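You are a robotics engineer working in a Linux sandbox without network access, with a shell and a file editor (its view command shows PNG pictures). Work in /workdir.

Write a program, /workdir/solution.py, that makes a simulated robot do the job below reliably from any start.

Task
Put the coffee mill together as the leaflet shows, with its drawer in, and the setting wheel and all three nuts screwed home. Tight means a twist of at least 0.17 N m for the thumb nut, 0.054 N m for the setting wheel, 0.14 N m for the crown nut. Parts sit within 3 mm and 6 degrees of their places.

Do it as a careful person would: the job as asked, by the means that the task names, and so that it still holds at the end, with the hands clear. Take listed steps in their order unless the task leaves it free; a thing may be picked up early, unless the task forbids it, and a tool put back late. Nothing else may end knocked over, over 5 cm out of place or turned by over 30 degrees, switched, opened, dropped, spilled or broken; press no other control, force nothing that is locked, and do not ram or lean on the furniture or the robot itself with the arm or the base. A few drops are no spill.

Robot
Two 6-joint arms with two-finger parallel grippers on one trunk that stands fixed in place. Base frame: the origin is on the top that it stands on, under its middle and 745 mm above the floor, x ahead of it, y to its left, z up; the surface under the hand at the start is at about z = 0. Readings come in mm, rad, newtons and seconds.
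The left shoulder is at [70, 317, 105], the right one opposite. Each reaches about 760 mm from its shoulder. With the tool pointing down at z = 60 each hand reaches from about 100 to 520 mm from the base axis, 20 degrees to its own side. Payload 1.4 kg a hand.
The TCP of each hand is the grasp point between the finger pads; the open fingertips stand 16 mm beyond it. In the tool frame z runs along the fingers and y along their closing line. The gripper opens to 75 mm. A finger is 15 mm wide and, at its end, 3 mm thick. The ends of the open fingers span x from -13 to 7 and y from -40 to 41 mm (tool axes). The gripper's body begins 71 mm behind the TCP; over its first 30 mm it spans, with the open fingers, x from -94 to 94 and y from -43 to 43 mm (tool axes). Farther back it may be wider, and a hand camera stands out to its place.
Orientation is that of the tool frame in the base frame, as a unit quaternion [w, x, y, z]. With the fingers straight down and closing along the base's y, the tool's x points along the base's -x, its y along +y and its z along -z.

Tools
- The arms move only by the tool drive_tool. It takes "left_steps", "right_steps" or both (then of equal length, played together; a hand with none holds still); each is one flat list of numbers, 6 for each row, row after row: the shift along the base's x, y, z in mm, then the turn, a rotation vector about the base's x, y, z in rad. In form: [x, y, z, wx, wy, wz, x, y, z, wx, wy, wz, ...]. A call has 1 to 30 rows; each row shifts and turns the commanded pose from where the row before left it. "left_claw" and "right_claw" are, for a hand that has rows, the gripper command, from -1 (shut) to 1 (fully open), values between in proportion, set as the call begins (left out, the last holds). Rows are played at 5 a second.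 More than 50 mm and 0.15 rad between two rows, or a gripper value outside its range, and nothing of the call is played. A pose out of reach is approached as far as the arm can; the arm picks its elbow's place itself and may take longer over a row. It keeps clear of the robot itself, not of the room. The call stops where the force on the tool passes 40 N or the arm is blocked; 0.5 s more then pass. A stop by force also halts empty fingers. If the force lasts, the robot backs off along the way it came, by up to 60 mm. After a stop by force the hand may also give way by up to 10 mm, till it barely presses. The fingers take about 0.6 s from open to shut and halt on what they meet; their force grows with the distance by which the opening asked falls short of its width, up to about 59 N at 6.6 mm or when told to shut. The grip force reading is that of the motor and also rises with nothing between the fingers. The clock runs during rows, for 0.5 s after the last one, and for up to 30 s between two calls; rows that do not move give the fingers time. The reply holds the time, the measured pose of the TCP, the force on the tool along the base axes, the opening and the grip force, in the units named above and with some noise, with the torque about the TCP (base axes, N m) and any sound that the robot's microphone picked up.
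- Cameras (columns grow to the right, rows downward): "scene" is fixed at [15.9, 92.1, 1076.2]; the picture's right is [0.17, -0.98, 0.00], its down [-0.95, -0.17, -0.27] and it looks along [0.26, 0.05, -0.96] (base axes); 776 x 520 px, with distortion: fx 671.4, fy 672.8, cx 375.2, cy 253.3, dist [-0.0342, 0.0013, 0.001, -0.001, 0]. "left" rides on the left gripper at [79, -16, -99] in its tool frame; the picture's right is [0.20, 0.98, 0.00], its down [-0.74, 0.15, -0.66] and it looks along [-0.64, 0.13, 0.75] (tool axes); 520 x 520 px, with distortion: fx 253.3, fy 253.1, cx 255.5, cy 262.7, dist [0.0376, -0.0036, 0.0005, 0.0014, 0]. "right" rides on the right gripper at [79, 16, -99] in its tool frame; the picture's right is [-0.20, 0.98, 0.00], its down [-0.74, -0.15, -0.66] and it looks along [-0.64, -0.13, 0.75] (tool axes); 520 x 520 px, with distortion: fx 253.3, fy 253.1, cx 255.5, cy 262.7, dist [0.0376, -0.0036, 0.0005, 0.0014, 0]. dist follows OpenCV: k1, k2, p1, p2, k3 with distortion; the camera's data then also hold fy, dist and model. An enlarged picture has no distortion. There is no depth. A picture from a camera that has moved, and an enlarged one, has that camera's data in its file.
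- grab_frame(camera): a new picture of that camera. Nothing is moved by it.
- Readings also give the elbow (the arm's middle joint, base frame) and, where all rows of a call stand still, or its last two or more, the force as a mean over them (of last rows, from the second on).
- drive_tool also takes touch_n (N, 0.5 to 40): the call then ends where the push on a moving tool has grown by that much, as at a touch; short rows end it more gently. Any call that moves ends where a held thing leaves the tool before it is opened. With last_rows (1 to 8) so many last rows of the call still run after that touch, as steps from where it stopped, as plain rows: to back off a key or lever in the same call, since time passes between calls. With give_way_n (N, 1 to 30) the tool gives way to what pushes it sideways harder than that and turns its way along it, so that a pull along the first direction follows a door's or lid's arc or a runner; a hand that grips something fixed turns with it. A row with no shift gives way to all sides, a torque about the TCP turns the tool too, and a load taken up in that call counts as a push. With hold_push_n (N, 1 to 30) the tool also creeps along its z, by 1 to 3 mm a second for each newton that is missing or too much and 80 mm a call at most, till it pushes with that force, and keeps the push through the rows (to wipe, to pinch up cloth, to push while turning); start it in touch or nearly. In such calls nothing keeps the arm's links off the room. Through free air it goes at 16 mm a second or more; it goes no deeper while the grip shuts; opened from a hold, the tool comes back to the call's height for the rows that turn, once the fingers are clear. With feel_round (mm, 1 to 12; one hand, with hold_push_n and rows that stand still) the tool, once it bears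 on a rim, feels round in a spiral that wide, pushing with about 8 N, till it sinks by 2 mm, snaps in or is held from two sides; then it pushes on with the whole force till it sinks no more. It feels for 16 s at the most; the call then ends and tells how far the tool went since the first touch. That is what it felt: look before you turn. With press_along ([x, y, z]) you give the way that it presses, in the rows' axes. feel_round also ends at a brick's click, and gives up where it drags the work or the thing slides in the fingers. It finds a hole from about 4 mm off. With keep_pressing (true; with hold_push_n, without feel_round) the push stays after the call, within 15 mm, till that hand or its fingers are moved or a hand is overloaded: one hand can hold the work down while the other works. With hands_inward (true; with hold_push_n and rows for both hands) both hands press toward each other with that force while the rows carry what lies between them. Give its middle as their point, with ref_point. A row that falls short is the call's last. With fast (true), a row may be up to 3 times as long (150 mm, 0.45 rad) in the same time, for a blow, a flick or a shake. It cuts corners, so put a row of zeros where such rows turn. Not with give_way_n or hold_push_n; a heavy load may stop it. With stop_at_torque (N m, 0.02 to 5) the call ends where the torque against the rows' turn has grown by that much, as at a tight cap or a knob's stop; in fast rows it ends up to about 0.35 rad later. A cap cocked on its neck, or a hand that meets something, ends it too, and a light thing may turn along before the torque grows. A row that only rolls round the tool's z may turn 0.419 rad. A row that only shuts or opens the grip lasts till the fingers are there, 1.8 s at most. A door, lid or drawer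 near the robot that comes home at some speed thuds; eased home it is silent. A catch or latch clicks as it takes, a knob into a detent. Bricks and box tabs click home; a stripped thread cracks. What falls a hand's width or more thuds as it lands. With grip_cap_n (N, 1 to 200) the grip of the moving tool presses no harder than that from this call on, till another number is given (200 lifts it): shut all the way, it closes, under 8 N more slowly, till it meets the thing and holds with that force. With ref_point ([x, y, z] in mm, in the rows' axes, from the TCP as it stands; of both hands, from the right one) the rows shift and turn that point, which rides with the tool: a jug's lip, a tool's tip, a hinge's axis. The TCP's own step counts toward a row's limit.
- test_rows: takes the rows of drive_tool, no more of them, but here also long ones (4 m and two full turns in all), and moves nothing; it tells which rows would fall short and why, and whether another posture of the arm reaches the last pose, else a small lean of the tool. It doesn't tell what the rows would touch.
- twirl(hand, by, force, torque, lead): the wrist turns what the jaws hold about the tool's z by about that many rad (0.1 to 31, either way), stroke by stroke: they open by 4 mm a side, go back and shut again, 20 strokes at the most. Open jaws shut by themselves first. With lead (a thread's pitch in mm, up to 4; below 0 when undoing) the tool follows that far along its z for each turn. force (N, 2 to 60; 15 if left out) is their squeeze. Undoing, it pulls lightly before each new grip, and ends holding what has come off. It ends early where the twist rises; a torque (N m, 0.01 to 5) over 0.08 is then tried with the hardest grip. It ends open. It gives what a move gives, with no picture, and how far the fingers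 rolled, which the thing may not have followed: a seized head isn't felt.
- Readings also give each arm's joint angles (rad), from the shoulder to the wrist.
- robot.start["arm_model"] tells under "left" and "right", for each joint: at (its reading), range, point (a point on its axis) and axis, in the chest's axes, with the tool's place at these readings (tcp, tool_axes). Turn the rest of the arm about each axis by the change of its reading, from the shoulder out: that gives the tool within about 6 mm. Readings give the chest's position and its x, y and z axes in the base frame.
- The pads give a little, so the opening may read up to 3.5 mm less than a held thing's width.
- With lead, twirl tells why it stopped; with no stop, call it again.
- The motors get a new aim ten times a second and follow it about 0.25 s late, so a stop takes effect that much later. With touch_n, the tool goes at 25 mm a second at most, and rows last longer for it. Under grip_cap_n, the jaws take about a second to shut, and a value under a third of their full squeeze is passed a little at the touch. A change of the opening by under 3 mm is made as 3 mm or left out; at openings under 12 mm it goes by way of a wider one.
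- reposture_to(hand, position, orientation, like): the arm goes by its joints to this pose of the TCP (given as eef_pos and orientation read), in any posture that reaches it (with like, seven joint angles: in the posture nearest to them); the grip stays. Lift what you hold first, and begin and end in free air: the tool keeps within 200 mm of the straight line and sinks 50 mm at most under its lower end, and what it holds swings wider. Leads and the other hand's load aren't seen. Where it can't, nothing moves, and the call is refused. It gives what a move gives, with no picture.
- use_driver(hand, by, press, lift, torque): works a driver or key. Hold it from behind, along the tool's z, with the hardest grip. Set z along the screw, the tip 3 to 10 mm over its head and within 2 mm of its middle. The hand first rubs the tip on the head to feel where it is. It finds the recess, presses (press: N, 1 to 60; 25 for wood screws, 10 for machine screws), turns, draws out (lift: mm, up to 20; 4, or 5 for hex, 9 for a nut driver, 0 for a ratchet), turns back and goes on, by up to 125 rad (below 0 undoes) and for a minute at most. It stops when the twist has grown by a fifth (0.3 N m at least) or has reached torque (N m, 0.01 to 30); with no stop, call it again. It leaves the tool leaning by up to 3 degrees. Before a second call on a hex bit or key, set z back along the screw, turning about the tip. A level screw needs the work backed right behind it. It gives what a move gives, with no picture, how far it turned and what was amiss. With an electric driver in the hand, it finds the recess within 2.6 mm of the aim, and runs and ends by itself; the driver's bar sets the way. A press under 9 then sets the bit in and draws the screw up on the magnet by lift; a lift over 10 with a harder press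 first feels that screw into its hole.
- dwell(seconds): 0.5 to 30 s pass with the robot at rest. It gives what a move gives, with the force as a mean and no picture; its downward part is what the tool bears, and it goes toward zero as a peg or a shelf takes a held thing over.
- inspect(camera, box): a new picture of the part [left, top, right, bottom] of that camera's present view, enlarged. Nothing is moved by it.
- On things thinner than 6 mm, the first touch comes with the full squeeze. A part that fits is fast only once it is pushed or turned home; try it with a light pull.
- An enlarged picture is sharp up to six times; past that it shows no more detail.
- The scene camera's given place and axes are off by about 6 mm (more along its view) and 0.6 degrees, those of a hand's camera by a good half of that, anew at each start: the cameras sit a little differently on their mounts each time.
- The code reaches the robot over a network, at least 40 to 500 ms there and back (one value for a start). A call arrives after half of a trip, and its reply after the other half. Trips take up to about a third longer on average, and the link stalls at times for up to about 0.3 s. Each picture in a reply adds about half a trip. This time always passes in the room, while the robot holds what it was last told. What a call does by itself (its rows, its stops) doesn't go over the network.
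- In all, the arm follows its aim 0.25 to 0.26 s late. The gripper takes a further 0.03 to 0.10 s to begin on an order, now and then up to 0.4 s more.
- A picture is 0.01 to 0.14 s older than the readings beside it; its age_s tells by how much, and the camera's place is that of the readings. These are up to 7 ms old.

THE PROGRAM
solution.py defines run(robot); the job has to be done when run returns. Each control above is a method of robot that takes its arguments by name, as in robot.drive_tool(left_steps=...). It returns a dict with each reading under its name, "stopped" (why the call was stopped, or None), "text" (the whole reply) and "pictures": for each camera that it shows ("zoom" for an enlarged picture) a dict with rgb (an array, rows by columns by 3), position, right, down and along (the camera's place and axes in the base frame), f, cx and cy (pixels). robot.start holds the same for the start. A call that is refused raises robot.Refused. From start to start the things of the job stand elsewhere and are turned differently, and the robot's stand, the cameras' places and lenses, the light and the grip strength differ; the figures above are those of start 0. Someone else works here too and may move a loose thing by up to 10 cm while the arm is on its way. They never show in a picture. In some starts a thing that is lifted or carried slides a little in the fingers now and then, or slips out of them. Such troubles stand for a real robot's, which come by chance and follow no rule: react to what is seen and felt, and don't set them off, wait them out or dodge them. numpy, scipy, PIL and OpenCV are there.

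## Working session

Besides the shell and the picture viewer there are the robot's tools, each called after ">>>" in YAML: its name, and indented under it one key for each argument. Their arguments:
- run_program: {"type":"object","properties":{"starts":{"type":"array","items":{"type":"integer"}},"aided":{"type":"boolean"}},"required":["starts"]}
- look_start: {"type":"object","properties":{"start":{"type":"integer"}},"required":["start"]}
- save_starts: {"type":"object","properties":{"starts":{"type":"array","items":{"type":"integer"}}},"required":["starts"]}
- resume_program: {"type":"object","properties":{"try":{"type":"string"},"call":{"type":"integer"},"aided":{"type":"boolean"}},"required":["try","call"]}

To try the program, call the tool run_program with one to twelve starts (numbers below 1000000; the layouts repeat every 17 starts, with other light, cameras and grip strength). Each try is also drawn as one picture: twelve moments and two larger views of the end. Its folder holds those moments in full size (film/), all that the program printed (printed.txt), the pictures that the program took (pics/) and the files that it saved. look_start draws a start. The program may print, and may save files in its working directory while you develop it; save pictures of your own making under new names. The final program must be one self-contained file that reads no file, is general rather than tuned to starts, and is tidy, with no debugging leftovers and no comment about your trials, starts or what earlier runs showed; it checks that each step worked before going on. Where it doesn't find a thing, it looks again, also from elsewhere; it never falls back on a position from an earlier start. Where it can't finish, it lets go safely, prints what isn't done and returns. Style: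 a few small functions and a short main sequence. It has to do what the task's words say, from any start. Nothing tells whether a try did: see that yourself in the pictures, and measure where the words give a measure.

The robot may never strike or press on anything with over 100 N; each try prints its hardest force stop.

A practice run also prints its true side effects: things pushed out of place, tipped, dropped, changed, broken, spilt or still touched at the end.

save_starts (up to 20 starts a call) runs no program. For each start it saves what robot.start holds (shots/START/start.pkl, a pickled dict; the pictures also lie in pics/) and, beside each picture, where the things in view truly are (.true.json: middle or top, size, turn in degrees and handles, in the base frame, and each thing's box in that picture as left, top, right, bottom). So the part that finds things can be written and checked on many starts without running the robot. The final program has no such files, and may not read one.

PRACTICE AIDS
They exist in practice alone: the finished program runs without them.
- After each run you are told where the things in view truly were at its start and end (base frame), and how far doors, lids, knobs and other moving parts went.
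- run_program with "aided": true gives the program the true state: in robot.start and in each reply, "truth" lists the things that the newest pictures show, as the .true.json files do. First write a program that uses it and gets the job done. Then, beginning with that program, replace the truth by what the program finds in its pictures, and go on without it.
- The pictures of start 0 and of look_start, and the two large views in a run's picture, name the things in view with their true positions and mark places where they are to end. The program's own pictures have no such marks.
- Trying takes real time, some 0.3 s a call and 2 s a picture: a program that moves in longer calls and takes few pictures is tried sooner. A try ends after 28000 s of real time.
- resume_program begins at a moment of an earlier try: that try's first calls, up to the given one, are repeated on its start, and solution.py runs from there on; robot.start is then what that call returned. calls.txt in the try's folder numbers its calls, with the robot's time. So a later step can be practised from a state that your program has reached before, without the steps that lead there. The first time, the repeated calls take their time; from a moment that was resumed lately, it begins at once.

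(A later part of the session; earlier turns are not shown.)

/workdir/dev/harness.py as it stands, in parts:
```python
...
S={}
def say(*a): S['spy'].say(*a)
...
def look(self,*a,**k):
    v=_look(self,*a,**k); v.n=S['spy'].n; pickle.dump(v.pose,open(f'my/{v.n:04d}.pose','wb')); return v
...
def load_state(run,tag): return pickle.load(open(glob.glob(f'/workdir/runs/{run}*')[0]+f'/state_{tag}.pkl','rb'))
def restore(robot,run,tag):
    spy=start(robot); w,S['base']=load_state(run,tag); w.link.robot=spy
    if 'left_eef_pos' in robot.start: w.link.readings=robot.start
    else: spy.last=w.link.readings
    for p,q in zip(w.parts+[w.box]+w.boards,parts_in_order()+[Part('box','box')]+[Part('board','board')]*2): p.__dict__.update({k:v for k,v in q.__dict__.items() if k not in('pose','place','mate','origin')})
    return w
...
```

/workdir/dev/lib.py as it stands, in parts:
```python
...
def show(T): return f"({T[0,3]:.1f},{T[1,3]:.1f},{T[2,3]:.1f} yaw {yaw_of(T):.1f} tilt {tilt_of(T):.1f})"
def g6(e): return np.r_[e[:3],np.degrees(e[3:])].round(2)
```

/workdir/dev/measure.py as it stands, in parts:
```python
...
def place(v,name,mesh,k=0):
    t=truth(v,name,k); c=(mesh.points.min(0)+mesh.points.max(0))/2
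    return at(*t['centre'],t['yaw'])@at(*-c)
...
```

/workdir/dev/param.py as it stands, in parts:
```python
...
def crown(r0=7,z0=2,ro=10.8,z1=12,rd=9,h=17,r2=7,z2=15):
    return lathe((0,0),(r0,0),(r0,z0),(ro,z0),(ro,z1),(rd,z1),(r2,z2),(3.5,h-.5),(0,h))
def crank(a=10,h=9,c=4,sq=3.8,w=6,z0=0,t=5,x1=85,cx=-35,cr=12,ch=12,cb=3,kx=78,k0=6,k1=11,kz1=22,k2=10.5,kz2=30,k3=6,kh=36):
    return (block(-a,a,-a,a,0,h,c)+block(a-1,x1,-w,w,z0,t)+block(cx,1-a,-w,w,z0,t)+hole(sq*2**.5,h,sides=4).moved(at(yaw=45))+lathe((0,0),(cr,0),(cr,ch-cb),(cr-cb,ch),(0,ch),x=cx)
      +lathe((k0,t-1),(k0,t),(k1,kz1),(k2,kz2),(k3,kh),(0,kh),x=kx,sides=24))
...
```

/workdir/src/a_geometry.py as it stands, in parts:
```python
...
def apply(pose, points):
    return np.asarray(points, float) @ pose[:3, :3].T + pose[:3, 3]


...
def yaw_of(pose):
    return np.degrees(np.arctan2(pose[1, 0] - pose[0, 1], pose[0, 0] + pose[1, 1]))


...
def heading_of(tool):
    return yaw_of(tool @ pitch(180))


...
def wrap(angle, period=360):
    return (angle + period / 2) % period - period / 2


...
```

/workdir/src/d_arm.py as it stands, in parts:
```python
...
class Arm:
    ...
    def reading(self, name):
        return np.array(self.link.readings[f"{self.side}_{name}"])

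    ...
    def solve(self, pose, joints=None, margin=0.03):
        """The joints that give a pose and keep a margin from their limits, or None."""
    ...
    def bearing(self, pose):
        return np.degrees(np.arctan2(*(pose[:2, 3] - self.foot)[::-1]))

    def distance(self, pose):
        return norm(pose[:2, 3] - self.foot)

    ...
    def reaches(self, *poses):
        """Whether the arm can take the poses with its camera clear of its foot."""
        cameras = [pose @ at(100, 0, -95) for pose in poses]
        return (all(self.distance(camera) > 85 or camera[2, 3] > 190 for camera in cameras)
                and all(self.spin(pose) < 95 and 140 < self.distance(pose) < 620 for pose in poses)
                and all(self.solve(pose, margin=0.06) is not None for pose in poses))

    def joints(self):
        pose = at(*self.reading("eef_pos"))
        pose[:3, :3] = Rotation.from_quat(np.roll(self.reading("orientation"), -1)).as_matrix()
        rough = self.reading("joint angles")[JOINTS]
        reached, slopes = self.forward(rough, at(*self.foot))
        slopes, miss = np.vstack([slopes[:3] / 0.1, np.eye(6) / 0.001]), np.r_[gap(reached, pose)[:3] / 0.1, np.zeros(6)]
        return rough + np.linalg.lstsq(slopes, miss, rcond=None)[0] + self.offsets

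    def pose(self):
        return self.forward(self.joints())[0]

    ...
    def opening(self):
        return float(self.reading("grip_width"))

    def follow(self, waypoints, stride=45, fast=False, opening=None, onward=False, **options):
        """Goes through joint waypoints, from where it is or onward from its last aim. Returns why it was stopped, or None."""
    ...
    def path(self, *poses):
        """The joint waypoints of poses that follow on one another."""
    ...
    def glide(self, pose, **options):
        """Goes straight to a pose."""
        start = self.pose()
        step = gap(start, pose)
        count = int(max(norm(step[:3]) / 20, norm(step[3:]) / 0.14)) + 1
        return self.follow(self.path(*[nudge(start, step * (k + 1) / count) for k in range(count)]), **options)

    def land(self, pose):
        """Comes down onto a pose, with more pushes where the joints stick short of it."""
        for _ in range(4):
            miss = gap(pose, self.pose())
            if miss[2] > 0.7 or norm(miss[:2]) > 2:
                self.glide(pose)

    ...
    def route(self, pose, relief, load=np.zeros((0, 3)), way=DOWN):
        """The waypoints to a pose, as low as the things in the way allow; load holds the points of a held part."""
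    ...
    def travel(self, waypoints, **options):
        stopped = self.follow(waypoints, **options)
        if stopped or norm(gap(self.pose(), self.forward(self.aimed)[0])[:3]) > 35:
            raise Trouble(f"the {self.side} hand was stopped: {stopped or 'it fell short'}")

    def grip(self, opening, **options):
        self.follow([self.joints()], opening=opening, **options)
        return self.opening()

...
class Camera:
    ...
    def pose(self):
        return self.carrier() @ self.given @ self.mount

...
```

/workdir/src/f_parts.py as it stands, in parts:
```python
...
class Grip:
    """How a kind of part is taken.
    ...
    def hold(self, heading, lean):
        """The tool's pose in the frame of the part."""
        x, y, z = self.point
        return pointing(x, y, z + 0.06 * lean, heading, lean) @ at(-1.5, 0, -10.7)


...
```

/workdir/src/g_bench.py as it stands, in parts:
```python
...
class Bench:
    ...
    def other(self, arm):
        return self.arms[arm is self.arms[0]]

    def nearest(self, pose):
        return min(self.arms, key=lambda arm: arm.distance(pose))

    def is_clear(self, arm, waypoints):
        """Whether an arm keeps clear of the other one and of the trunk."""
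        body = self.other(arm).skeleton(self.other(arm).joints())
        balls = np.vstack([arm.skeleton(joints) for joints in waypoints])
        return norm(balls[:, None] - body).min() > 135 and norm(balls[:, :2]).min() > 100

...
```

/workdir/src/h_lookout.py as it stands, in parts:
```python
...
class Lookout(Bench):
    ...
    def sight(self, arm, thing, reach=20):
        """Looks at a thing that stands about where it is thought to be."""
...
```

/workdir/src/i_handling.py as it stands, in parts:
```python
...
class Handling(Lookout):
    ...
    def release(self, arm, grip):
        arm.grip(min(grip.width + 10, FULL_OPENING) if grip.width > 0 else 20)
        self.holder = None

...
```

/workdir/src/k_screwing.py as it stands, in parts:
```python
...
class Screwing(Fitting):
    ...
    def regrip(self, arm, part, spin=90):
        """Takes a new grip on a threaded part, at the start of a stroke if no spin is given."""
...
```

```bash
cd /workdir && cat src/l_workshop.py src/m_main.py; echo ------; cat solution.py; echo ------; cat dev/harness.py dev/dev_solution.py
```

```text
# ---------------------------------------------------------------- one part after the other

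class Workshop(Screwing):
    def draw_near(self):
        """Stands the box where one arm can work over it with upright fingers, and the other one reaches it."""
        def cost(stand):
            near, far = sorted(self.arms, key=lambda arm: arm.distance(stand))
            slant = wrap(yaw_of(stand) - near.bearing(stand))
            return (4 * max(abs(near.distance(stand) - 255) - 15, 0) + 0.5 * far.distance(stand)
                    + 2 * min(abs(slant + 35), abs(slant - 45), 60)
                    + 2 * max(abs(wrap(yaw_of(stand) - far.bearing(stand), 180)) - 50, 0))

        self.move_box(cost, lambda stand: norm(stand[:2, 3]) > 235)

    def places(self, arm, part, hold):
        """The part's places in the box's frame that the arm reaches with a hold, the best first."""
        yaws = range(0, 360, part.symmetry)
        if part.kind in ("ring", "hopper"):
            headings = (0, 180) if part.kind == "ring" else (75, 105, 255, 285)
            yaws = [heading - heading_of(hold) for heading in headings if abs(wrap(heading - heading_of(hold), 90)) < 7]
        places = [part.home @ at(yaw=yaw) for yaw in yaws]
        for place in sorted(places, key=lambda place: arm.spin(self.box.pose @ place @ at(yaw=-40 * bool(part.thread)) @ hold)):
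            if arm.reaches(self.box.pose @ place @ hold, self.box.pose @ at(z=10) @ part.over(place) @ hold):
                yield place

    def plan(self, arm, part, pose, relief):
        """A hold and a place with which an arm can take a part from a pose to the mill, or None."""
        return next(((hold, place) for hold in self.holds(arm, part.grip, pose, relief)
                     for place in self.places(arm, part, hold)), None)

    def fetch(self, part):
        """Takes up a part, after the other arm has passed it on if need be. Returns the part's place."""
        if self.holder:
            self.check_hold()
            return next(self.places(self.holder, part, self.hold), part.home)
        near, relief = self.nearest(self.box.pose), self.relief(6, part)
        far = self.other(near)
        for arm in (near, far) if not part.thread else (near,):
            if plan := self.plan(arm, part, part.pose, relief):
                break
        else:
            self.put_aside(far, part, part.grip, lambda spot: max(near.distance(spot), far.distance(spot)),
                           lambda spot: self.plan(near, part, spot, relief))
            arm, plan = near, self.plan(near, part, part.pose, relief)
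        self.take(arm, part, plan[0], part.grip)
        return plan[1]

    def take_again(self, arm, part):
        """Grips a part that isn't home on the mill yet, and takes it on toward its place. Returns the arm."""
        if part.thread:
            self.move(arm, arm.over(self.grip_at(arm, part, 0), 25), opening=part.grip.open)
            self.watch(self.other(arm), part.place[:3, 3])
            self.regrip(arm, part)
            return arm
        place, part.pose, part.place = at(*part.home[:3, 3], yaw_of(part.place)), self.box.pose @ part.place, None
        relief = self.relief(3, part)
        arm, hold = next(((arm, hold) for arm in (arm, self.other(arm))
                          for hold in self.holds(arm, part.grip, part.pose, relief)), (None, None))
        if not arm:
            raise Trouble(f"the {part.name} is out of reach")
        self.grasp(arm, part, hold, part.grip)
        self.watch(self.other(arm), place[:3, 3])
        if part is self.drawer:
            self.push_in(range(5, 130, 10))
        else:
            around = apply(place, part.mesh.points)
            self.put_down(place, self.compare(around), around)
        return arm

    def attach(self, part):
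        """Takes a part from where it is to its place, and checks that it is there."""
        arm = self.nearest(self.box.pose)
        if part.place is not None and part.is_home(part.place) and not part.thread:
            return
        if part.place is not None:
            arm = self.take_again(arm, part)
        elif part is self.drawer:
            arm = self.slide_in()
        else:
            if part.kind == "seat" and not self.holder:
                self.draw_near()
                self.close_drawer()
            if part is self.crank and not self.holder:
                self.set_square(arm)
            place, arm = self.fetch(part), self.holder
            self.put_down(place, *self.present(place))
        if part.thread:
            self.screw_home(arm, part)
        if not self.examine(arm, part):
            part.pose, part.place = self.box.pose @ part.place, None
            raise Trouble(f"the {part.name} isn't on the mill")
        if not part.is_home(part.place):
            raise Trouble(f"the {part.name} doesn't sit right")
        if part.kind == "crown":
            self.line_up_crank(arm, part)

    def back_out(self):
        """Draws the held part off the mill, the way it went on."""
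        arm, part = self.holder, self.load
        place = inv(self.box.pose) @ arm.pose() @ inv(self.hold)
        way = unit(gap(part.home, part.over(part.home))[:3])
        out = gap(place, part.over(part.home))[:3]
        if norm(np.cross(out, way)) < 25 and out @ way > -10:
            arm.shift(*self.box.pose[:3, :3] @ way * (out @ way + 12), stride=10)

    def free_hands(self):
        """Takes the hands clear of the work; one may keep a part that it holds."""
        if self.holder and self.grip.fits(self.holder.opening()):
            self.back_out()
        else:
            self.holder = None
        for arm in self.arms:
            if arm is not self.holder and arm.reading("grip_force") > 10 and arm.opening() > 3:
                arm.grip(arm.opening() + 12)
            arm.rise(40)

    def is_on_mill(self, part):
        """Looks for a part on the mill, if it was last seen there."""
        place, arm = inv(self.box.pose) @ part.pose, self.nearest(self.box.pose)
        if norm(gap(place, part.home)[:2]) > (130 if part is self.drawer else 40):
            return False
        part.pose, part.place = None, at(*part.home[:3, 3], yaw_of(place))
        self.overlook(arm, self.box.pose @ part.home)
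        self.watch(self.other(arm), part.home[:3, 3])
        if not self.examine(arm, part):
            part.pose, part.place = self.box.pose @ place, None
        return part.place is not None

    def recover(self, part, attempt):
        """Frees the hands, and looks for the mill and for a part anew. A part that won't go on is taken up anew."""
        self.free_hands()
        if self.holder and attempt % 2 == 0 and part.kind != "spindle":
            self.set_down(part.origin)
        if self.holder:
            self.withdraw(self.holder)
        self.find([self.box], [self.box.pose])
        if part.place is None and not self.holder and not self.is_on_mill(part):
            self.find([part], [part.pose])

    def mount(self, part):
        for attempt in range(7):
            try:
                if attempt:
                    self.recover(part, attempt)
                return self.attach(part)
            except Trouble as trouble:
                print(f"Trouble with the {part.name}: {trouble}.")
        raise Trouble(f"the {part.name} couldn't be put on")

    def let_go(self):
        """Puts a held part back and takes the hands away, as far as that can be done."""
        for step in (self.free_hands, lambda: self.holder and self.set_down(self.load.origin), self.park):
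            with suppress(Trouble):
                step()


def run(robot):
    shop = Workshop(robot)
    todo = list(shop.parts)
    try:
        shop.survey()
        while todo:
            shop.mount(todo[0])
            todo.pop(0)
        todo.append(shop.drawer)
        shop.close_drawer()
        shop.park()
    except Trouble as trouble:
        shop.let_go()
        print(f"Stopped: {trouble}. Not done: {', '.join(part.name for part in todo)}.")
------
import os; os.environ['OPENBLAS_NUM_THREADS']='1'
import sys; sys.path.insert(0,'/workdir/dev')
from harness import *
cv2.setNumThreads(1)
def rel(arm):
    T={t['name']:t for t in S['spy'].truth}
    if 'crown nut' not in T or 'burr spindle' not in T: return None
    c,s=T['crown nut'],T['burr spindle']
    return f"crown {c['yaw']} sp {s['yaw']} rel {wrap(c['yaw']-s['yaw'])} tilt {s['tilt']} z {arm.pose()[2,3]:.1f} F {arm.reading('force')} T {arm.reading('wrist_torque')[2]} w {arm.opening()}"
def shot(w,arm): return w.cameras[w.other(arm)].look(apply(w.box.pose,[[0,0,140],[0,0,175]]),18).n
def trial(w,arm,p,dz,press):
    p.place[2,3]=151.4+dz
    w.regrip(arm,p,40); say('grip',dz,rel(arm),shot(w,arm))
    start=arm.pose(); arm.aimed=arm.joints(); push=0
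    for angle in range(0,51,10):
        while push<70 and (lack:=press-arm.reading('force')[2])>0:
            push+=np.clip(lack,2,12); arm.follow(w.arc(arm,p,start,[angle],push),stride=5,onward=True)
            if not angle: say('  push',round(push),rel(arm))
        if not angle: say('  pressed',shot(w,arm))
        arm.follow(w.arc(arm,p,start,angle+10-np.array([2,1,0])*10/3,push),onward=True); say('  turn',angle+10,rel(arm))
    say('  end',shot(w,arm))
    arm.follow(w.arc(arm,p,start,[55]),stride=10,onward=True); say('  up',rel(arm)); w.release(arm,p.grip); say('  open',rel(arm))
def run(robot):
    w=restore(robot,'048_start125','crown_nut'); arm=w.arms[0]; p=w.parts[-1]
    try:
        w.sight(w.other(arm),w.box); say(rel(arm))
        trial(w,arm,p,-0.6,32)
        trial(w,arm,p,3.5,32)
        trial(w,arm,p,3.5,20)
    except Exception: say(traceback.format_exc())
------
from lib import *
import lib,time,traceback
from spy import Spy
S={}
def say(*a): S['spy'].say(*a)
def note(*a):
    with open('fits.txt','a') as f: print(f"[{S['spy'].n}]",*a,file=f)
def caller(k=2):
    f=sys._getframe(k)
    while f.f_code.co_name[0]=='<' or f.f_code.co_name in('best_of','sought','g'): f=f.f_back
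    return f.f_code.co_name
_fit=lib.fit
def logged_fit(views,guesses,others=(),*a,**k):
    v0=[v.pose for v in views]
    r=_fit(views,guesses,others,*a,**k)
    who=caller(); t=''
    for g in guesses:
        kind=[n for n,m in MESHES.items() if m is g.mesh]
        t+=f" {kind[0] if kind else '-'} {g.support:.2f}/{g.seen} "+(show(g.pose) if len(guesses)==1 else '')+str(g6(gap(g.first,g.pose)).round(1))
    note('  fit',who,[v.n for v in views],t,*([g6(gap(p,v.pose))[3:].round(1) for p,v in zip(v0,views)] if len(views)>1 else []))
    for v in views:
        if r.support>=getattr(v,'best',0)-.1*(len(views)>1):
            v.best=r.support
            cv2.imwrite(f'my/{v.n:04d}_fit.jpg',draw(v,[g.mesh.moved(g.pose) for g in guesses],others,None,col=(0,255,255) if r.support>.5 else (0,0,255),spacing=8))
    return r
lib.fit=logged_fit; fit=logged_fit
_look=Camera.enlarge
def look(self,*a,**k):
    v=_look(self,*a,**k); v.n=S['spy'].n; pickle.dump(v.pose,open(f'my/{v.n:04d}.pose','wb')); return v
Camera.enlarge=look
NAMES={'box':'mill box','drawer':'grounds drawer','seat':'burr seat','ring':'burr ring','spindle':'burr spindle','hopper':'bean hopper','pillar':'brass pillar','bridge':'bearing bridge','nut':'thumb nut','washer':'thrust washer','wheel':'setting wheel','crank':'mill crank','crown':'crown nut','board':'-'}
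def true_pose(t,kind):
    p=MESHES[kind].points; c=(p.min(0)+p.max(0))/2
    if kind=='spindle': c[2]-=5
    T=at(*t['centre'],t['yaw'])@at(*-c)
    if kind=='box': T[2,3]=0
    return T
def known(kind): return [t for t in S['spy'].seen.values() if t['name']==NAMES[kind]]
def truth_of(kind):
    return [(t['centre'],t['yaw'],t.get('tilt'),t['foot_top_z']) for t in S['spy'].truth or [] if t['name']==NAMES[kind]]
def error(p):
    c=[true_pose(t,p.kind) for t in S['spy'].truth or [] if t['name']==NAMES[p.kind]]
    if not c or p.pose is None: return '?'
    T=min(c,key=lambda T:norm(gap(T,p.pose)[:3])); d=gap(T,p.pose)[:3].round().astype(int).tolist()
    y=wrap(yaw_of(p.pose)-yaw_of(T),p.symmetry) if p.symmetry>ROUND else 0
    return f"{d} {y:.0f}"+(' WRONG' if norm(np.array(d))>18 or abs(y)>10 else '')
def start(robot):
    S['spy']=Spy(robot); return S['spy']
def save(w,tag,loud=True):
    r,w.link.robot=w.link.robot,None
    pickle.dump((w,S['spy'].n+S.get('base',0)),open(f'state_{tag}.pkl','wb')); w.link.robot=r; (say if loud else note)('saved',tag,'call',S['spy'].n+S.get('base',0))
def load_state(run,tag): return pickle.load(open(glob.glob(f'/workdir/runs/{run}*')[0]+f'/state_{tag}.pkl','rb'))
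def restore(robot,run,tag):
    spy=start(robot); w,S['base']=load_state(run,tag); w.link.robot=spy
    if 'left_eef_pos' in robot.start: w.link.readings=robot.start
    else: spy.last=w.link.readings
    for p,q in zip(w.parts+[w.box]+w.boards,parts_in_order()+[Part('box','box')]+[Part('board','board')]*2): p.__dict__.update({k:v for k,v in q.__dict__.items() if k not in('pose','place','mate','origin')})
    return w
def rel_truth(kind):
    T=S['spy'].truth or []; b=[t for t in T if t['name']=='mill box']
    if not b: return None
    B=true_pose(b[0],'box')
    return [(apply(inv(B),true_pose(t,kind)[:3,3]).round(1).tolist(),round(wrap(t['yaw']-b[0]['yaw']),1),t.get('tilt'),t['foot_top_z']) for t in T if t['name']==NAMES[kind]]
def wrapm(name,after,cls=None):
    cls=cls or Workshop; f=getattr(cls,name)
    def g(self,*a,**k):
        r=f(self,*a,**k); after(self,r,*a,**k); return r
    setattr(cls,name,g)
def trouble(name):
    f=getattr(Workshop,name)
    def g(w,*a):
        p=a[0] if a else None
        if name=='attach': say('==',p.name,f'cpu {time.process_time():.0f}'); S['spy'].current=NAMES[p.kind]
        try: r=f(w,*a)
        except Trouble as t:
            say('TROUBLE',t,[f.name for f in traceback.extract_tb(t.__traceback__)[1:] if f.name!='g'],truth_of(p.kind) if p else ''); raise
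        if name=='attach': save(w,p.name.replace(' ','_'),False)
        return r
    setattr(Workshop,name,g)
def surveyed(w,r):
    say('cal',S['cal'].misses.round().astype(int),f'cpu {time.process_time():.0f}')
    for a,c in w.cameras.items(): note(a.side,np.degrees(a.offsets),g6(gap(at(*a.foot),a.base)),g6(gap(np.eye(4),c.mount)))
    save(w,'cal')
def instrument():
    wrapm('__init__',lambda c,r,*a: S.update(cal=c),Calibration)
    wrapm('survey',surveyed)
    wrapm('find_leaflet',lambda w,r,v: say('  leaflet',v.n,[m.points[4:8,:2].round().tolist() for m in r]))
    wrapm('identify',lambda w,r,p,views: say('  found' if r else '  NOT found',p.name,[v.n for c,v in views],*([show(p.pose),error(p)] if r else [])))
    wrapm('slide_box',lambda w,r,stand,arm,hold: say('  box',arm.side,show(stand),show(w.box.pose)))
    wrapm('take',lambda w,r,arm,p,hold,*a,**k: say('  took',arm.side,arm.opening(),'r',round(arm.distance(arm.pose())),'spin',round(arm.spin(arm.pose())),'hold',g6(gap(hold,w.hold)).round(0)))
    wrapm('tighten',lambda w,r,arm,p: say('  tighten',r,round(p.place[2,3],1)))
    wrapm('line_up_crank',lambda w,r,arm,p: say('  crank',round(yaw_of(w.crank.place),1),rel_truth('crank')))
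    wrapm('drawer_gap',lambda w,r,arm: say('  drawer out',round(r,1),rel_truth('drawer')))
    wrapm('rub',lambda w,r,k: say('  rub',k))
    wrapm('peck',lambda w,r,s: say('  peck',round(s[2,3],1)))
    wrapm('compare',lambda w,r,*a: note('    seen',f"({r[0,3]:.2f},{r[1,3]:.2f},{r[2,3]:.1f}) yaw {yaw_of(r):.1f} tilt {tilt_of(r):.1f}",*([w.load.mate.place[:3,3]] if w.load.mate else []),[t[:3] for t in rel_truth(w.load.kind) or []]))
    wrapm('examine',lambda w,r,arm,p: (say if caller(2) in('attach','is_on_mill') else note)('  sits',r,g6(gap(p.home,p.place)).round(1),[t[:3] for t in rel_truth(p.kind) or []]))
    for name in ('attach','recover','survey'): trouble(name)
import os; os.environ['OPENBLAS_NUM_THREADS']='1'
import sys; sys.path.insert(0,'/workdir/dev')
from harness import *
cv2.setNumThreads(1)
def run(robot):
    instrument()
    try: lib.run(start(robot))
    except SystemExit: pass
    except Exception: say(traceback.format_exc())
```

```bash
cd /workdir && cat dev/lib.py | head -40; cat dev/spy.py; ls runs/049*; cat > /tmp/t1.py <<'E'
import sys; sys.path.insert(0,'/workdir/dev')
from harness import *
import glob
for run in sorted(glob.glob('/workdir/runs/04[68]*')):
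    try: w,n=load_state(run.split('/')[-1],'crank')
    except Exception as e: print(run,'-',type(e).__name__); continue
    near=w.nearest(w.box.pose); far=w.other(near)
    print(run,show(w.box.pose),near.side,round(near.bearing(w.box.pose)),round(far.bearing(w.box.pose)),round(far.distance(w.box.pose)))
    for lean in (45,55,65,75):
        c=at(*w.box.pose[:2,3],142.4,far.bearing(w.box.pose)+180)
        h=c@Grip((76.2,0,25),24).hold(180,lean)
        print('  ',lean,far.reaches(h,h@at(z=-60)),None if far.solve(h) is None else far.solve(h).round(2))
print(far.limits)
E
python3 /tmp/t1.py
```

```text
import glob as _g
for _f in sorted(_g.glob('/workdir/src/*.py')): exec(compile(open(_f).read(),_f,'exec'))
import pickle,json,glob,sys,os
np.set_printoptions(precision=2,suppress=True,linewidth=200)
def load(run,n):
    d=glob.glob(f'/workdir/runs/{run}*')[0]
    p=pickle.load(open(f'{d}/my/{n:04d}.pkl','rb')); p['rgb']=cv2.imread(f'{d}/my/{n:04d}.jpg')[...,::-1].copy()
    v=View(p,Camera.pose_of(p)); v.p=p; v.name=f'{run[:3]}/{n}'; return v
def draw(v,meshes,others=(),im=None,col=(0,255,255),spacing=5):
    im=v.rgb[...,::-1].copy() if im is None else im
    for m in meshes:
        P,_=v.contour(m,[o for o in list(meshes)+list(others) if o is not m],spacing)
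        for u in v.pixels(P): cv2.circle(im,tuple(int(x) for x in np.rint(u*16)),10,col,-1,cv2.LINE_AA,4)
    return im
def mont(name,g,cols=3):
    H=max(i.shape[0] for i in g); W=max(i.shape[1] for i in g)
    g=[np.pad(i,((0,H-i.shape[0]),(0,W-i.shape[1]),(0,0))) for i in g]
    while len(g)%cols: g.append(np.zeros_like(g[0]))
    cv2.imwrite(f'/workdir/v/{name}.png',np.vstack([np.hstack(g[i:i+cols]) for i in range(0,len(g),cols)]))
def show(T): return f"({T[0,3]:.1f},{T[1,3]:.1f},{T[2,3]:.1f} yaw {yaw_of(T):.1f} tilt {tilt_of(T):.1f})"
def g6(e): return np.r_[e[:3],np.degrees(e[3:])].round(2)
import json,time,os,pickle,cv2,numpy as np
class Spy:
    def __init__(s,robot):
        s._r=robot; s.start=robot.start; s.n=0; s.f=open('log.jsonl','w'); s.last=robot.start; s.truth=robot.start.get('truth'); s.Refused=robot.Refused; s.log=open('out.txt','w')
        s.known={}; s.current=None
        os.makedirs('my',exist_ok=True)
    def say(s,*a):
        print(f"[{s.n} t={s.last['time']:.0f}]",*a,file=s.log); s.log.flush()
    def watch(s):
        for name in {t['name'] for t in s.truth}:
            now=[t for t in s.truth if t['name']==name]; old=s.known.setdefault(name,[])
            for t in now:
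                c=np.array(t['centre']); d=[np.linalg.norm(c-o) for o in old]
                if len(old)<(2 if name in('thumb nut','brass pillar') else 1) and (not d or min(d)>8): old.append(c); continue
                k=int(np.argmin(d))
                if d[k]>8 and name!=s.current and (c[2]<55 and name!='grounds drawer' or name=='mill box'): s.say('   MOVED',name,old[k],c,t.get('yaw'),t.get('tilt'))
                old[k]=c
    def __getattr__(s,name):
        def call(**k):
            t=time.time(); r=getattr(s._r,name)(**k); s.n+=1
            if 'left_eef_pos' in r: s.last=r
            if r.get('truth'): s.truth=r['truth']; s.watch()
            s.f.write(json.dumps(dict(n=s.n,name=name,args=k,wall=time.time()-t,r={a:b for a,b in r.items() if a not in('pictures',)}),default=lambda o:np.asarray(o).tolist())+'\n'); s.f.flush()
            extra=[l for l in r.get('text','').split('\n') if not l.startswith(('time:','left_','right_','chest','left joints allow','right joints allow')) and 'of its own' not in l and name not in ('grab_frame','inspect')]
            if extra or r.get('stopped'): s.say('   >>',name,r.get('stopped'),'|'.join(extra))
            for c,p in r.get('pictures',{}).items():
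                cv2.imwrite(f'my/{s.n:04d}.jpg',p['rgb'][...,::-1],[1,95])
                pickle.dump(dict({a:b for a,b in p.items() if a!='rgb'},camera=k.get('camera'),truth=r.get('truth'),read={a:b for a,b in s.last.items() if a not in('pictures','text','truth')}),open(f'my/{s.n:04d}.pkl','wb'))
            return r
        return call
calls.txt
film
film.png
fits.txt
log.jsonl
my
out.txt
pics
printed.txt
solution.py
/workdir/runs/046_start119 (240.9,84.7,-1.4 yaw -91.3 tilt 0.1) left -50 65 425
   45 True [ 1.1  -0.25  2.    0.61  1.54 -0.01]
   55 True [ 1.1  -0.39  2.2   0.38  1.53 -0.  ]
   65 True [ 1.1  -0.5   2.4   0.12  1.53  0.01]
   75 True [ 1.1  -0.59  2.58 -0.16  1.53  0.01]
/workdir/runs/046_start120 - FileNotFoundError
/workdir/runs/046_start121 (255.7,106.6,-0.7 yaw -80.3 tilt 0.5) left -45 64 451
   45 True [ 1.1  -0.15  1.91  0.6   1.54 -0.  ]
   55 True [ 1.1  -0.28  2.13  0.34  1.54  0.  ]
   65 True [ 1.1  -0.39  2.33  0.07  1.54  0.01]
   75 True [ 1.1  -0.46  2.52 -0.22  1.54  0.01]
/workdir/runs/046_start122 (264.3,107.3,-1.0 yaw -79.9 tilt 0.0) left -43 63 456
   45 True [ 1.08 -0.13  1.9   0.59  1.54 -0.01]
   55 True [ 1.07 -0.27  2.12  0.33  1.54 -0.  ]
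   65 True [ 1.07 -0.37  2.32  0.06  1.53  0.  ]
   75 True [ 1.07 -0.44  2.51 -0.24  1.53  0.01]
/workdir/runs/046_start123 - FileNotFoundError
/workdir/runs/046_start124 - FileNotFoundError
/workdir/runs/046_start125 - FileNotFoundError
/workdir/runs/046_start126 (260.5,124.1,-0.3 yaw -78.7 tilt 0.3) left -41 65 469
   45 True [ 1.1  -0.08  1.87  0.57  1.54 -0.  ]
   55 True [ 1.1  -0.21  2.09  0.31  1.54  0.  ]
   65 True [ 1.1  -0.31  2.29  0.03  1.54  0.01]
   75 True [ 1.1  -0.37  2.48 -0.28  1.54  0.01]
/workdir/runs/046_start129 - FileNotFoundError
/workdir/runs/046_start130 - FileNotFoundError
/workdir/runs/046_start132 - FileNotFoundError
/workdir/runs/046_start133 (262.8,132.9,-1.2 yaw -80.4 tilt 0.0) left -39 65 478
   45 True [ 1.12 -0.06  1.83  0.59  1.54  0.01]
   55 True [ 1.12 -0.19  2.06  0.32  1.55  0.01]
   65 True [ 1.12 -0.29  2.27  0.04  1.55  0.02]
   75 True [ 1.12 -0.35  2.46 -0.27  1.55  0.02]
/workdir/runs/048_start120 (231.1,-87.2,-1.0 yaw 102.5 tilt 0.5) right 51 -66 423
   45 True [ 1.12 -0.27  1.99  0.63  1.54 -0.01]
   55 True [ 1.12 -0.41  2.19  0.4   1.53 -0.01]
   65 True [ 1.12 -0.53  2.39  0.15  1.53 -0.  ]
   75 True [ 1.12 -0.62  2.58 -0.12  1.53  0.01]
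/workdir/runs/048_start125 (239.5,91.7,-0.0 yaw -90.5 tilt 0.1) left -49 65 431
   45 True [ 1.1  -0.23  1.99  0.6   1.54 -0.02]
   55 True [ 1.1  -0.37  2.2   0.36  1.53 -0.01]
   65 True [ 1.1  -0.49  2.39  0.1   1.53 -0.01]
   75 True [ 1.1  -0.57  2.58 -0.18  1.52  0.  ]
[[-2.58  3.02]
 [-1.54  2.06]
 [ 0.03  3.05]
 [-1.54  1.54]
 [ 0.03  3.11]
 [-2.06  2.06]]
```

```bash
cd /workdir && cat > solution.py <<'E'
import os; os.environ['OPENBLAS_NUM_THREADS']='1'
import sys; sys.path.insert(0,'/workdir/dev')
from harness import *
cv2.setNumThreads(1)
KNOB=Grip((76.2,0,25),24)
def rel(arm,h=None):
    T={t['name']:t for t in S['spy'].truth}
    if 'crown nut' not in T or 'burr spindle' not in T: return None
    c,s=T['crown nut'],T['burr spindle']
    k=T.get('mill crank',{}); b=T.get('mill box',{}); wh=T.get('setting wheel',{})
    return f"crown {c['yaw']} sp {s['yaw']} rel {wrap(c['yaw']-s['yaw']):.0f} crank {k.get('yaw')} wheel {wh.get('yaw')} hand {heading_of(arm.pose()):.1f} z {arm.pose()[2,3]:.1f} F {arm.reading('force')} T {arm.reading('wrist_torque')[2]} w {arm.opening()} box {b.get('centre')} {b.get('yaw')}"+(f" HF {h.reading('force')}" if h else '')
def shot(w,arm): return w.cameras[arm].look().n
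def turn_crank(self,arm,crown,goal):
    for _ in range(6):
        self.sight(self.other(arm), self.box, 6)
        self.sight(arm, self.box, 6)
        yaw = wrap(yaw_of(self.crank.place)-goal); say('crank',yaw_of(self.crank.place),rel(arm))
        if abs(yaw) < 6: return
        yaw = np.clip(yaw, -110, 110)
        self.regrip(arm, crown, yaw / 2)
        arm.follow(self.arc(arm, crown, arm.pose(), np.linspace(0, yaw, 8)))
        self.release(arm, crown.grip)
def turning(w,arm,h,p,sign,most,limit):
    start=arm.pose(); arm.aimed=arm.joints()
    for angle in range(5,most+1,5):
        arm.follow(w.arc(arm,p,start,sign*(angle-np.array([2,1,0])*5/3)),onward=True); say('  turn',sign*angle,rel(arm,h))
        if abs(arm.reading('wrist_torque')[2])>limit: break
    arm.follow([arm.joints()],onward=True); say('  eased',rel(arm,h),shot(w,h),w.scene.look(apply(w.box.pose,[[0,0,100]]),200).n)
    w.release(arm,p.grip); say('  open',rel(arm,h))
def run(robot):
    w=restore(robot,'048_start125','crown_nut'); arm=w.arms[0]; p=w.parts[-1]; h=w.other(arm)
    try:
        p.place[2,3]=151.4+2
        turn_crank(w,arm,p,h.bearing(w.box.pose)+180-yaw_of(w.box.pose))
        w.regrip(arm,p,75); w.release(arm,p.grip)
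        hold=KNOB.hold(180,65); before=hold@at(z=-50)
        way=w.route(h,w.box.pose@w.crank.place@before); say('clear',w.is_clear(h,way))
        h.travel(way,opening=50); say('before',shot(w,h),shot(w,arm))
        w.sight(arm,w.box,6)
        goal=w.box.pose@w.crank.place@hold
        h.aim(goal@at(z=-40),goal[:3,2],2); h.glide(goal); h.land(goal); say('at',g6(gap(goal,h.pose())),shot(w,h),shot(w,arm))
        say('knob',h.grip(0),rel(arm,h),shot(w,h))
        w.regrip(arm,p,0); say('grip',rel(arm,h))
        turning(w,arm,h,p,-1,70,0.6)
        w.regrip(arm,p,75); say('grip',rel(arm,h))
        turning(w,arm,h,p,1,100,0.42)
        w.regrip(arm,p,60); say('grip',rel(arm,h))
        turning(w,arm,h,p,1,70,0.6)
        h.grip(50); h.glide(h.pose()@at(z=-50)); say('away',rel(arm,h),shot(w,h))
    except Exception: say(traceback.format_exc())
E
```

```text
(no output)
```

>>> resume_program:
  try: "048_start125"
  call: 1165
  aided: true

```text
start 125: the program ran to its end; ended at 1840 s after 94 calls; force stops 0; side effects: none; picture: runs/050_start125/film.png
truly, at the start (base frame, mm): mill box middle [377.0, 183.0, 69.0], turned -96.0 degrees; grounds drawer middle [283.0, 522.0, 29.0], turned -94.0 degrees; burr seat middle [280.0, 388.0, 21.0], turned -4.0 degrees; burr ring middle [418.0, 446.0, 18.0], turned -94.0 degrees; burr spindle middle [417.0, 370.0, 64.0], turned -94.0 degrees; bean hopper middle [421.0, -191.0, 24.0], turned -88.0 degrees; brass pillar middle [430.0, 548.0, 33.0], turned -94.0 degrees; brass pillar middle [427.0, 502.0, 33.0], turned -94.0 degrees; bearing bridge middle [389.0, -102.0, 19.0], turned 2.0 degrees; thrust washer middle [254.0, -106.0, 18.0], turned -88.0 degrees; mill crank middle [326.0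, -41.0, 34.0], turned 2.0 degrees; thumb nut middle [241.0, -166.0, 14.0], turned -88.0 degrees; thumb nut middle [242.0, -221.0, 14.0], turned -88.0 degrees; setting wheel middle [305.0, -159.0, 13.0], turned -88.0 degrees; crown nut middle [307.0, -219.0, 17.0], turned -88.0 degrees; crank board middle [340.0, -128.0, 8.0], turned -88.0 degrees
truly, at the end (base frame, mm): mill box middle [229.0, 90.0, 69.0], turned -92.0 degrees; grounds drawer middle [215.0, 91.0, 31.0], turned -92.0 degrees; burr seat middle [237.0, 91.0, 66.0], turned -92.0 degrees; burr ring middle [237.0, 91.0, 77.0], turned -148.0 degrees; burr spindle middle [237.0, 91.0, 111.0], turned 141.0 degrees; bean hopper middle [237.0, 91.0, 97.0], turned -91.0 degrees; brass pillar middle [239.0, 140.0, 92.0], turned -175.0 degrees; brass pillar middle [236.0, 41.0, 92.0], turned 178.0 degrees; bearing bridge middle [237.0, 91.0, 120.0], turned -92.0 degrees; thrust washer middle [237.0, 91.0, 125.0], turned -71.0 degrees; mill crank middle [226.0, 74.0, 161.0], turned -122.0 degrees; thumb nut middle [236.0, 40.0, 129.0], turned -54.0 degrees; thumb nut middle [239.0, 140.0, 129.0], turned -32.0 degrees; setting wheel middle [237.0, 91.0, 133.0], turned -108.0 degrees; crown nut middle [237.0, 91.0, 160.0], turned -63.0 degrees; crank board middle [342.0, -127.0, 8.0], turned -89.0 degrees
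```

```bash
cd /workdir && cat runs/050*/out.txt | cut -c1-230
```

```text
[2 t=1744] crank -0.8503378094554543 crown 2.0 sp -179.0 rel -179 crank -92.0 wheel -68.0 hand -38.2 z 170.9 F [ 0.  -0.3  0.4] T -0.07 w 30.7 box [229.0, 90.0, 69.0] -92.0
[8 t=1750] crank -23.938048143213255 crown -21.0 sp 158.0 rel -179 crank -114.0 wheel -91.0 hand -61.0 z 170.8 F [ 0.6 -0.6  0.5] T 0.03 w 30.7 box [229.0, 90.0, 69.0] -92.0
[14 t=1758] clear False
[17 t=1760] before 16 17
[24 t=1766] at [ 0.12  0.27  0.67  0.06 -0.25  0.06] 23 24
[26 t=1767] knob 22.7 crown -21.0 sp 158.0 rel -179 crank -115.0 wheel -91.0 hand 25.6 z 171.8 F [-0.9  1.5 -0.4] T -0.01 w 30.7 box [229.0, 90.0, 69.0] -92.0 HF [-0.1 -0.8 -0.3] 26
[30 t=1772] grip crown -21.0 sp 158.0 rel -179 crank -115.0 wheel -91.0 hand -48.9 z 171.8 F [ 0.8 -0.7  0.2] T 0.01 w 19.9 box [229.0, 90.0, 69.0] -92.0 HF [-0.2 -0.2 -0.1]
[31 t=1774]   turn -5 crown -21.0 sp 158.0 rel -179 crank -115.0 wheel -91.0 hand -44.8 z 171.8 F [ 0.3 -0.1  0.5] T -0.05 w 19.5 box [229.0, 90.0, 69.0] -92.0 HF [-0.8  0.1  0. ]
[32 t=1775]   turn -10 crown -17.0 sp 158.0 rel -175 crank -115.0 wheel -91.0 hand -40.1 z 171.8 F [1.  0.1 0.1] T -0.05 w 19.3 box [229.0, 90.0, 69.0] -92.0 HF [ 0.4 -1.1 -0.5]
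[33 t=1776]   turn -15 crown -14.0 sp 158.0 rel -172 crank -115.0 wheel -91.0 hand -35.7 z 171.8 F [1.  0.3 0.8] T -0.14 w 19.3 box [229.0, 90.0, 69.0] -92.0 HF [-0.9 -0.5  0.1]
[34 t=1777]   turn -20 crown -9.0 sp 158.0 rel -167 crank -115.0 wheel -91.0 hand -30.1 z 171.7 F [-1.1  0.9 -0.1] T -0.08 w 19.3 box [229.0, 90.0, 69.0] -92.0 HF [-0.1 -0.2  0.3]
[35 t=1778]   turn -25 crown -4.0 sp 158.0 rel -162 crank -115.0 wheel -91.0 hand -25.2 z 171.8 F [-0.1  1.  -0.4] T -0.06 w 19.3 box [229.0, 90.0, 69.0] -92.0 HF [-0.7 -0.3 -0.4]
[36 t=1780]   turn -30 crown 2.0 sp 159.0 rel -157 crank -115.0 wheel -90.0 hand -19.9 z 171.8 F [-0.5  0.  -0.7] T -0.03 w 19.3 box [229.0, 90.0, 69.0] -92.0 HF [-0.2 -0.3 -0.5]
[37 t=1781]   turn -35 crown 7.0 sp 161.0 rel -154 crank -115.0 wheel -88.0 hand -14.7 z 171.8 F [-0.6  0.9  0.5] T -0.03 w 19.3 box [229.0, 90.0, 69.0] -92.0 HF [ 0.6  0.5 -0.2]
[38 t=1782]   turn -40 crown 12.0 sp 162.0 rel -150 crank -115.0 wheel -87.0 hand -9.6 z 171.8 F [-0.8  0.1  0.4] T -0.05 w 19.3 box [229.0, 90.0, 69.0] -92.0 HF [-0.9 -0.1 -0.3]
[39 t=1783]   turn -45 crown 17.0 sp 162.0 rel -145 crank -115.0 wheel -87.0 hand -4.5 z 171.8 F [ 0.9  1.4 -0.7] T -0.06 w 19.3 box [229.0, 90.0, 69.0] -92.0 HF [-0.8  0.8 -0.8]
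[40 t=1784]   turn -50 crown 22.0 sp 162.0 rel -140 crank -115.0 wheel -87.0 hand 0.5 z 171.8 F [-0.2  1.8 -0.1] T -0.1 w 19.3 box [229.0, 90.0, 69.0] -92.0 HF [ 0.3 -0.6 -0.1]
[41 t=1786]   turn -55 crown 27.0 sp 162.0 rel -135 crank -115.0 wheel -87.0 hand 5.7 z 171.9 F [ 0.2  1.  -0.4] T -0.05 w 19.3 box [229.0, 90.0, 69.0] -92.0 HF [-0.3 -0.9  0.7]
[42 t=1787]   turn -60 crown 32.0 sp 162.0 rel -130 crank -115.0 wheel -87.0 hand 10.6 z 171.8 F [-0.1  1.9  0. ] T -0.03 w 19.3 box [229.0, 90.0, 69.0] -92.0 HF [ 0.6 -0.3 -0.3]
[43 t=1788]   turn -65 crown 37.0 sp 162.0 rel -125 crank -115.0 wheel -87.0 hand 15.3 z 172.0 F [0.  1.4 0.1] T -0.05 w 19.3 box [229.0, 90.0, 69.0] -92.0 HF [-0.2 -0.7  0.7]
[44 t=1789]   turn -70 crown 42.0 sp 162.0 rel -120 crank -115.0 wheel -87.0 hand 20.2 z 172.0 F [-0.5  1.8  0.8] T -0.08 w 19.3 box [229.0, 90.0, 69.0] -92.0 HF [ 0.1 -0.2  0.3]
[47 t=1790]   eased crown 42.0 sp 162.0 rel -120 crank -115.0 wheel -87.0 hand 20.3 z 172.0 F [-0.8  0.5  0.4] T 0.02 w 19.3 box [229.0, 90.0, 69.0] -92.0 HF [-0.6 -0.8 -0.7] 46 47
[48 t=1791]   open crown 42.0 sp 162.0 rel -120 crank -115.0 wheel -87.0 hand 19.9 z 172.0 F [-0.2 -1.  -1.2] T 0.01 w 31.3 box [229.0, 90.0, 69.0] -92.0 HF [-1.3 -1.3 -0.2]
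[50 t=1793] grip crown 42.0 sp 162.0 rel -120 crank -115.0 wheel -88.0 hand 19.9 z 172.1 F [ 0.3 -0.3  1.4] T 0.04 w 19.3 box [229.0, 90.0, 69.0] -92.0 HF [-0.1 -0.3  0.4]
[51 t=1794]   turn 5 crown 37.0 sp 157.0 rel -120 crank -115.0 wheel -92.0 hand 15.3 z 172.2 F [ 0.7 -2.7  1.7] T 0.06 w 19.3 box [229.0, 90.0, 69.0] -92.0 HF [-0.1  0.1  0.4]
[52 t=1795]   turn 10 crown 32.0 sp 153.0 rel -121 crank -115.0 wheel -97.0 hand 10.4 z 171.9 F [ 0.  -1.7  1.1] T 0.03 w 19.3 box [229.0, 90.0, 69.0] -92.0 HF [ 0.2 -0.7 -1.3]
[53 t=1796]   turn 15 crown 27.0 sp 149.0 rel -122 crank -115.0 wheel -100.0 hand 5.4 z 172.0 F [ 0.2 -1.2 -0.2] T 0.04 w 19.3 box [229.0, 90.0, 69.0] -92.0 HF [ 0.1  0.  -0.9]
[54 t=1798]   turn 20 crown 22.0 sp 149.0 rel -127 crank -115.0 wheel -101.0 hand 0.2 z 171.9 F [ 0.4 -1.4  1.8] T 0.06 w 19.3 box [229.0, 90.0, 69.0] -92.0 HF [-0.1 -1.1 -0.8]
[55 t=1799]   turn 25 crown 17.0 sp 149.0 rel -132 crank -115.0 wheel -101.0 hand -4.5 z 172.0 F [ 1.  -2.5  1.8] T 0.1 w 19.3 box [229.0, 90.0, 69.0] -92.0 HF [ 0.2  0.4 -0.9]
[56 t=1800]   turn 30 crown 12.0 sp 149.0 rel -137 crank -115.0 wheel -101.0 hand -9.3 z 172.0 F [ 0.7 -1.2 -0.2] T 0.03 w 19.3 box [229.0, 90.0, 69.0] -92.0 HF [-0.3 -0.5  0.6]
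[57 t=1801]   turn 35 crown 7.0 sp 148.0 rel -141 crank -115.0 wheel -101.0 hand -14.4 z 171.9 F [-0.5 -1.   2.4] T 0.05 w 19.3 box [229.0, 90.0, 69.0] -92.0 HF [-0.5 -0.8  0.1]
[58 t=1802]   turn 40 crown 2.0 sp 148.0 rel -146 crank -115.0 wheel -101.0 hand -19.6 z 171.9 F [ 0.4 -0.9  1.7] T 0.05 w 19.3 box [229.0, 90.0, 69.0] -92.0 HF [-0.7 -0.6  0.5]
[59 t=1804]   turn 45 crown -3.0 sp 148.0 rel -151 crank -115.0 wheel -101.0 hand -24.5 z 171.9 F [ 0.4 -1.4  1.4] T 0.07 w 19.3 box [229.0, 90.0, 69.0] -92.0 HF [ 0.  -0.1  0.3]
[60 t=1805]   turn 50 crown -8.0 sp 148.0 rel -156 crank -115.0 wheel -101.0 hand -29.5 z 171.8 F [ 1.1 -1.5  2.5] T 0.06 w 19.3 box [229.0, 90.0, 69.0] -92.0 HF [ 0.3  0.3 -0.4]
[61 t=1806]   turn 55 crown -13.0 sp 148.0 rel -161 crank -115.0 wheel -101.0 hand -34.5 z 171.9 F [ 0.7 -1.5  2. ] T 0.07 w 19.3 box [229.0, 90.0, 69.0] -92.0 HF [-0.1  0.1 -0.2]
[62 t=1807]   turn 60 crown -18.0 sp 148.0 rel -166 crank -115.0 wheel -101.0 hand -39.2 z 171.9 F [ 0.2 -0.1  1. ] T 0.1 w 19.3 box [229.0, 90.0, 69.0] -92.0 HF [-1.1 -0.5 -0.2]
[63 t=1808]   turn 65 crown -22.0 sp 148.0 rel -170 crank -115.0 wheel -101.0 hand -44.0 z 171.9 F [ 0.9 -0.2  1.5] T 0.13 w 19.3 box [229.0, 90.0, 69.0] -92.0 HF [-0.9 -0.1 -0.6]
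[64 t=1810]   turn 70 crown -27.0 sp 148.0 rel -175 crank -115.0 wheel -101.0 hand -48.7 z 171.9 F [ 0.5 -0.8  1.8] T 0.26 w 19.3 box [229.0, 90.0, 69.0] -92.0 HF [-1.1  0.  -0.5]
[65 t=1811]   turn 75 crown -31.0 sp 148.0 rel -179 crank -115.0 wheel -101.0 hand -53.1 z 171.8 F [ 0.5 -0.3  0.7] T 0.25 w 19.3 box [229.0, 90.0, 69.0] -92.0 HF [-1.4 -1.   0. ]
[66 t=1812]   turn 80 crown -36.0 sp 148.0 rel 176 crank -115.0 wheel -101.0 hand -57.9 z 171.7 F [-0.6  0.1 -0.2] T 0.28 w 19.3 box [229.0, 90.0, 69.0] -92.0 HF [-1.1 -0.8  0.4]
[67 t=1813]   turn 85 crown -40.0 sp 148.0 rel 172 crank -115.0 wheel -102.0 hand -62.3 z 171.7 F [-1.3  0.8 -0.7] T 0.38 w 19.3 box [229.0, 90.0, 69.0] -92.0 HF [-1.2 -0.4 -1.3]
[68 t=1814]   turn 90 crown -45.0 sp 147.0 rel 168 crank -116.0 wheel -102.0 hand -66.9 z 171.8 F [-2.6  0.1  0.5] T 0.44 w 19.3 box [229.0, 90.0, 69.0] -92.0 HF [-0.5 -0.4 -0.6]
[71 t=1815]   eased crown -45.0 sp 147.0 rel 168 crank -116.0 wheel -102.0 hand -66.9 z 171.8 F [0.5 0.9 0.9] T 0.0 w 19.3 box [229.0, 90.0, 69.0] -92.0 HF [-0.9 -0.4 -0.5] 70 71
[72 t=1817]   open crown -45.0 sp 147.0 rel 168 crank -116.0 wheel -102.0 hand -66.9 z 171.7 F [-1.4  1.4 -1.3] T 0.02 w 31.3 box [229.0, 90.0, 69.0] -92.0 HF [-0.9 -0.1 -0.1]
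[76 t=1822] grip crown -45.0 sp 147.0 rel 168 crank -116.0 wheel -102.0 hand 10.3 z 170.9 F [-0.2  1.1 -0.4] T -0.02 w 20.6 box [229.0, 90.0, 69.0] -92.0 HF [-0.8  0.6  0.3]
[77 t=1823]   turn 5 crown -47.0 sp 146.0 rel 167 crank -117.0 wheel -103.0 hand 8.2 z 171.1 F [ 0.8 -1.1  0.7] T 0.35 w 20.6 box [229.0, 90.0, 69.0] -92.0 HF [-2.1 -1.5 -0.2]
[78 t=1824]   turn 10 crown -52.0 sp 145.0 rel 163 crank -118.0 wheel -105.0 hand 3.2 z 171.1 F [ 0.9 -1.8  2.7] T 0.42 w 20.6 box [229.0, 90.0, 69.0] -92.0 HF [-2.5 -1.7 -0.7]
[79 t=1825]   turn 15 crown -56.0 sp 143.0 rel 161 crank -120.0 wheel -106.0 hand -1.3 z 171.3 F [ 0.3 -2.   0.9] T 0.47 w 20.6 box [229.0, 90.0, 69.0] -92.0 HF [-2.4 -0.6  0.5]
[80 t=1827]   turn 20 crown -59.0 sp 142.0 rel 159 crank -121.0 wheel -107.0 hand -6.1 z 171.3 F [-0.3 -1.5  0. ] T 0.5 w 20.6 box [229.0, 90.0, 69.0] -92.0 HF [-3.  -0.3  0.7]
[81 t=1828]   turn 25 crown -60.0 sp 142.0 rel 158 crank -121.0 wheel -107.0 hand -11.9 z 171.4 F [ 0.6 -1.5  0.9] T 0.37 w 20.8 box [229.0, 90.0, 69.0] -92.0 HF [-1.2  0.1  0.7]
[82 t=1829]   turn 30 crown -60.0 sp 142.0 rel 158 crank -121.0 wheel -107.0 hand -17.6 z 171.3 F [ 1.  -1.9  1.8] T 0.22 w 20.8 box [229.0, 90.0, 69.0] -92.0 HF [-2.1  0.1  0.1]
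[83 t=1830]   turn 35 crown -60.0 sp 142.0 rel 158 crank -121.0 wheel -107.0 hand -22.9 z 171.3 F [ 1.2 -1.8  1.3] T 0.2 w 20.4 box [229.0, 90.0, 69.0] -92.0 HF [-1.3 -0.4  0.5]
[84 t=1831]   turn 40 crown -60.0 sp 142.0 rel 158 crank -121.0 wheel -107.0 hand -29.0 z 171.3 F [ 0.5 -1.1  0.3] T 0.07 w 19.9 box [229.0, 90.0, 69.0] -92.0 HF [-2.1 -0.1  0.3]
[85 t=1832]   turn 45 crown -60.0 sp 142.0 rel 158 crank -121.0 wheel -107.0 hand -33.9 z 171.3 F [-0.8 -0.6  0.4] T 0.1 w 19.3 box [229.0, 90.0, 69.0] -92.0 HF [-1.5  0.3 -0.3]
[86 t=1834]   turn 50 crown -60.0 sp 142.0 rel 158 crank -121.0 wheel -107.0 hand -36.9 z 171.4 F [ 0.1 -1.1  0.2] T 0.34 w 19.3 box [229.0, 90.0, 69.0] -92.0 HF [-2.4 -0.4  0.1]
[87 t=1835]   turn 55 crown -63.0 sp 141.0 rel 156 crank -122.0 wheel -108.0 hand -40.6 z 171.3 F [ 0.2 -4.   2.1] T 0.65 w 19.3 box [229.0, 90.0, 69.0] -92.0 HF [-3.   1.7 -0.1]
[90 t=1836]   eased crown -63.0 sp 141.0 rel 156 crank -122.0 wheel -108.0 hand -40.5 z 171.3 F [ 0.3 -0.5  0. ] T 0.02 w 19.3 box [229.0, 90.0, 69.0] -92.0 HF [-2.4  0.2  0.3] 89 90
[91 t=1837]   open crown -63.0 sp 141.0 rel 156 crank -122.0 wheel -108.0 hand -40.5 z 171.3 F [ 0.4 -0.5  0. ] T 0.02 w 31.5 box [229.0, 90.0, 69.0] -92.0 HF [-0.9 -0.6  0.6]
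[94 t=1840] away crown -63.0 sp 141.0 rel 156 crank -122.0 wheel -108.0 hand -40.5 z 171.3 F [-0.6  0.3 -0.5] T 0.03 w 31.5 box [229.0, 90.0, 69.0] -92.0 HF [0.7 1.5 0.3] 94
```

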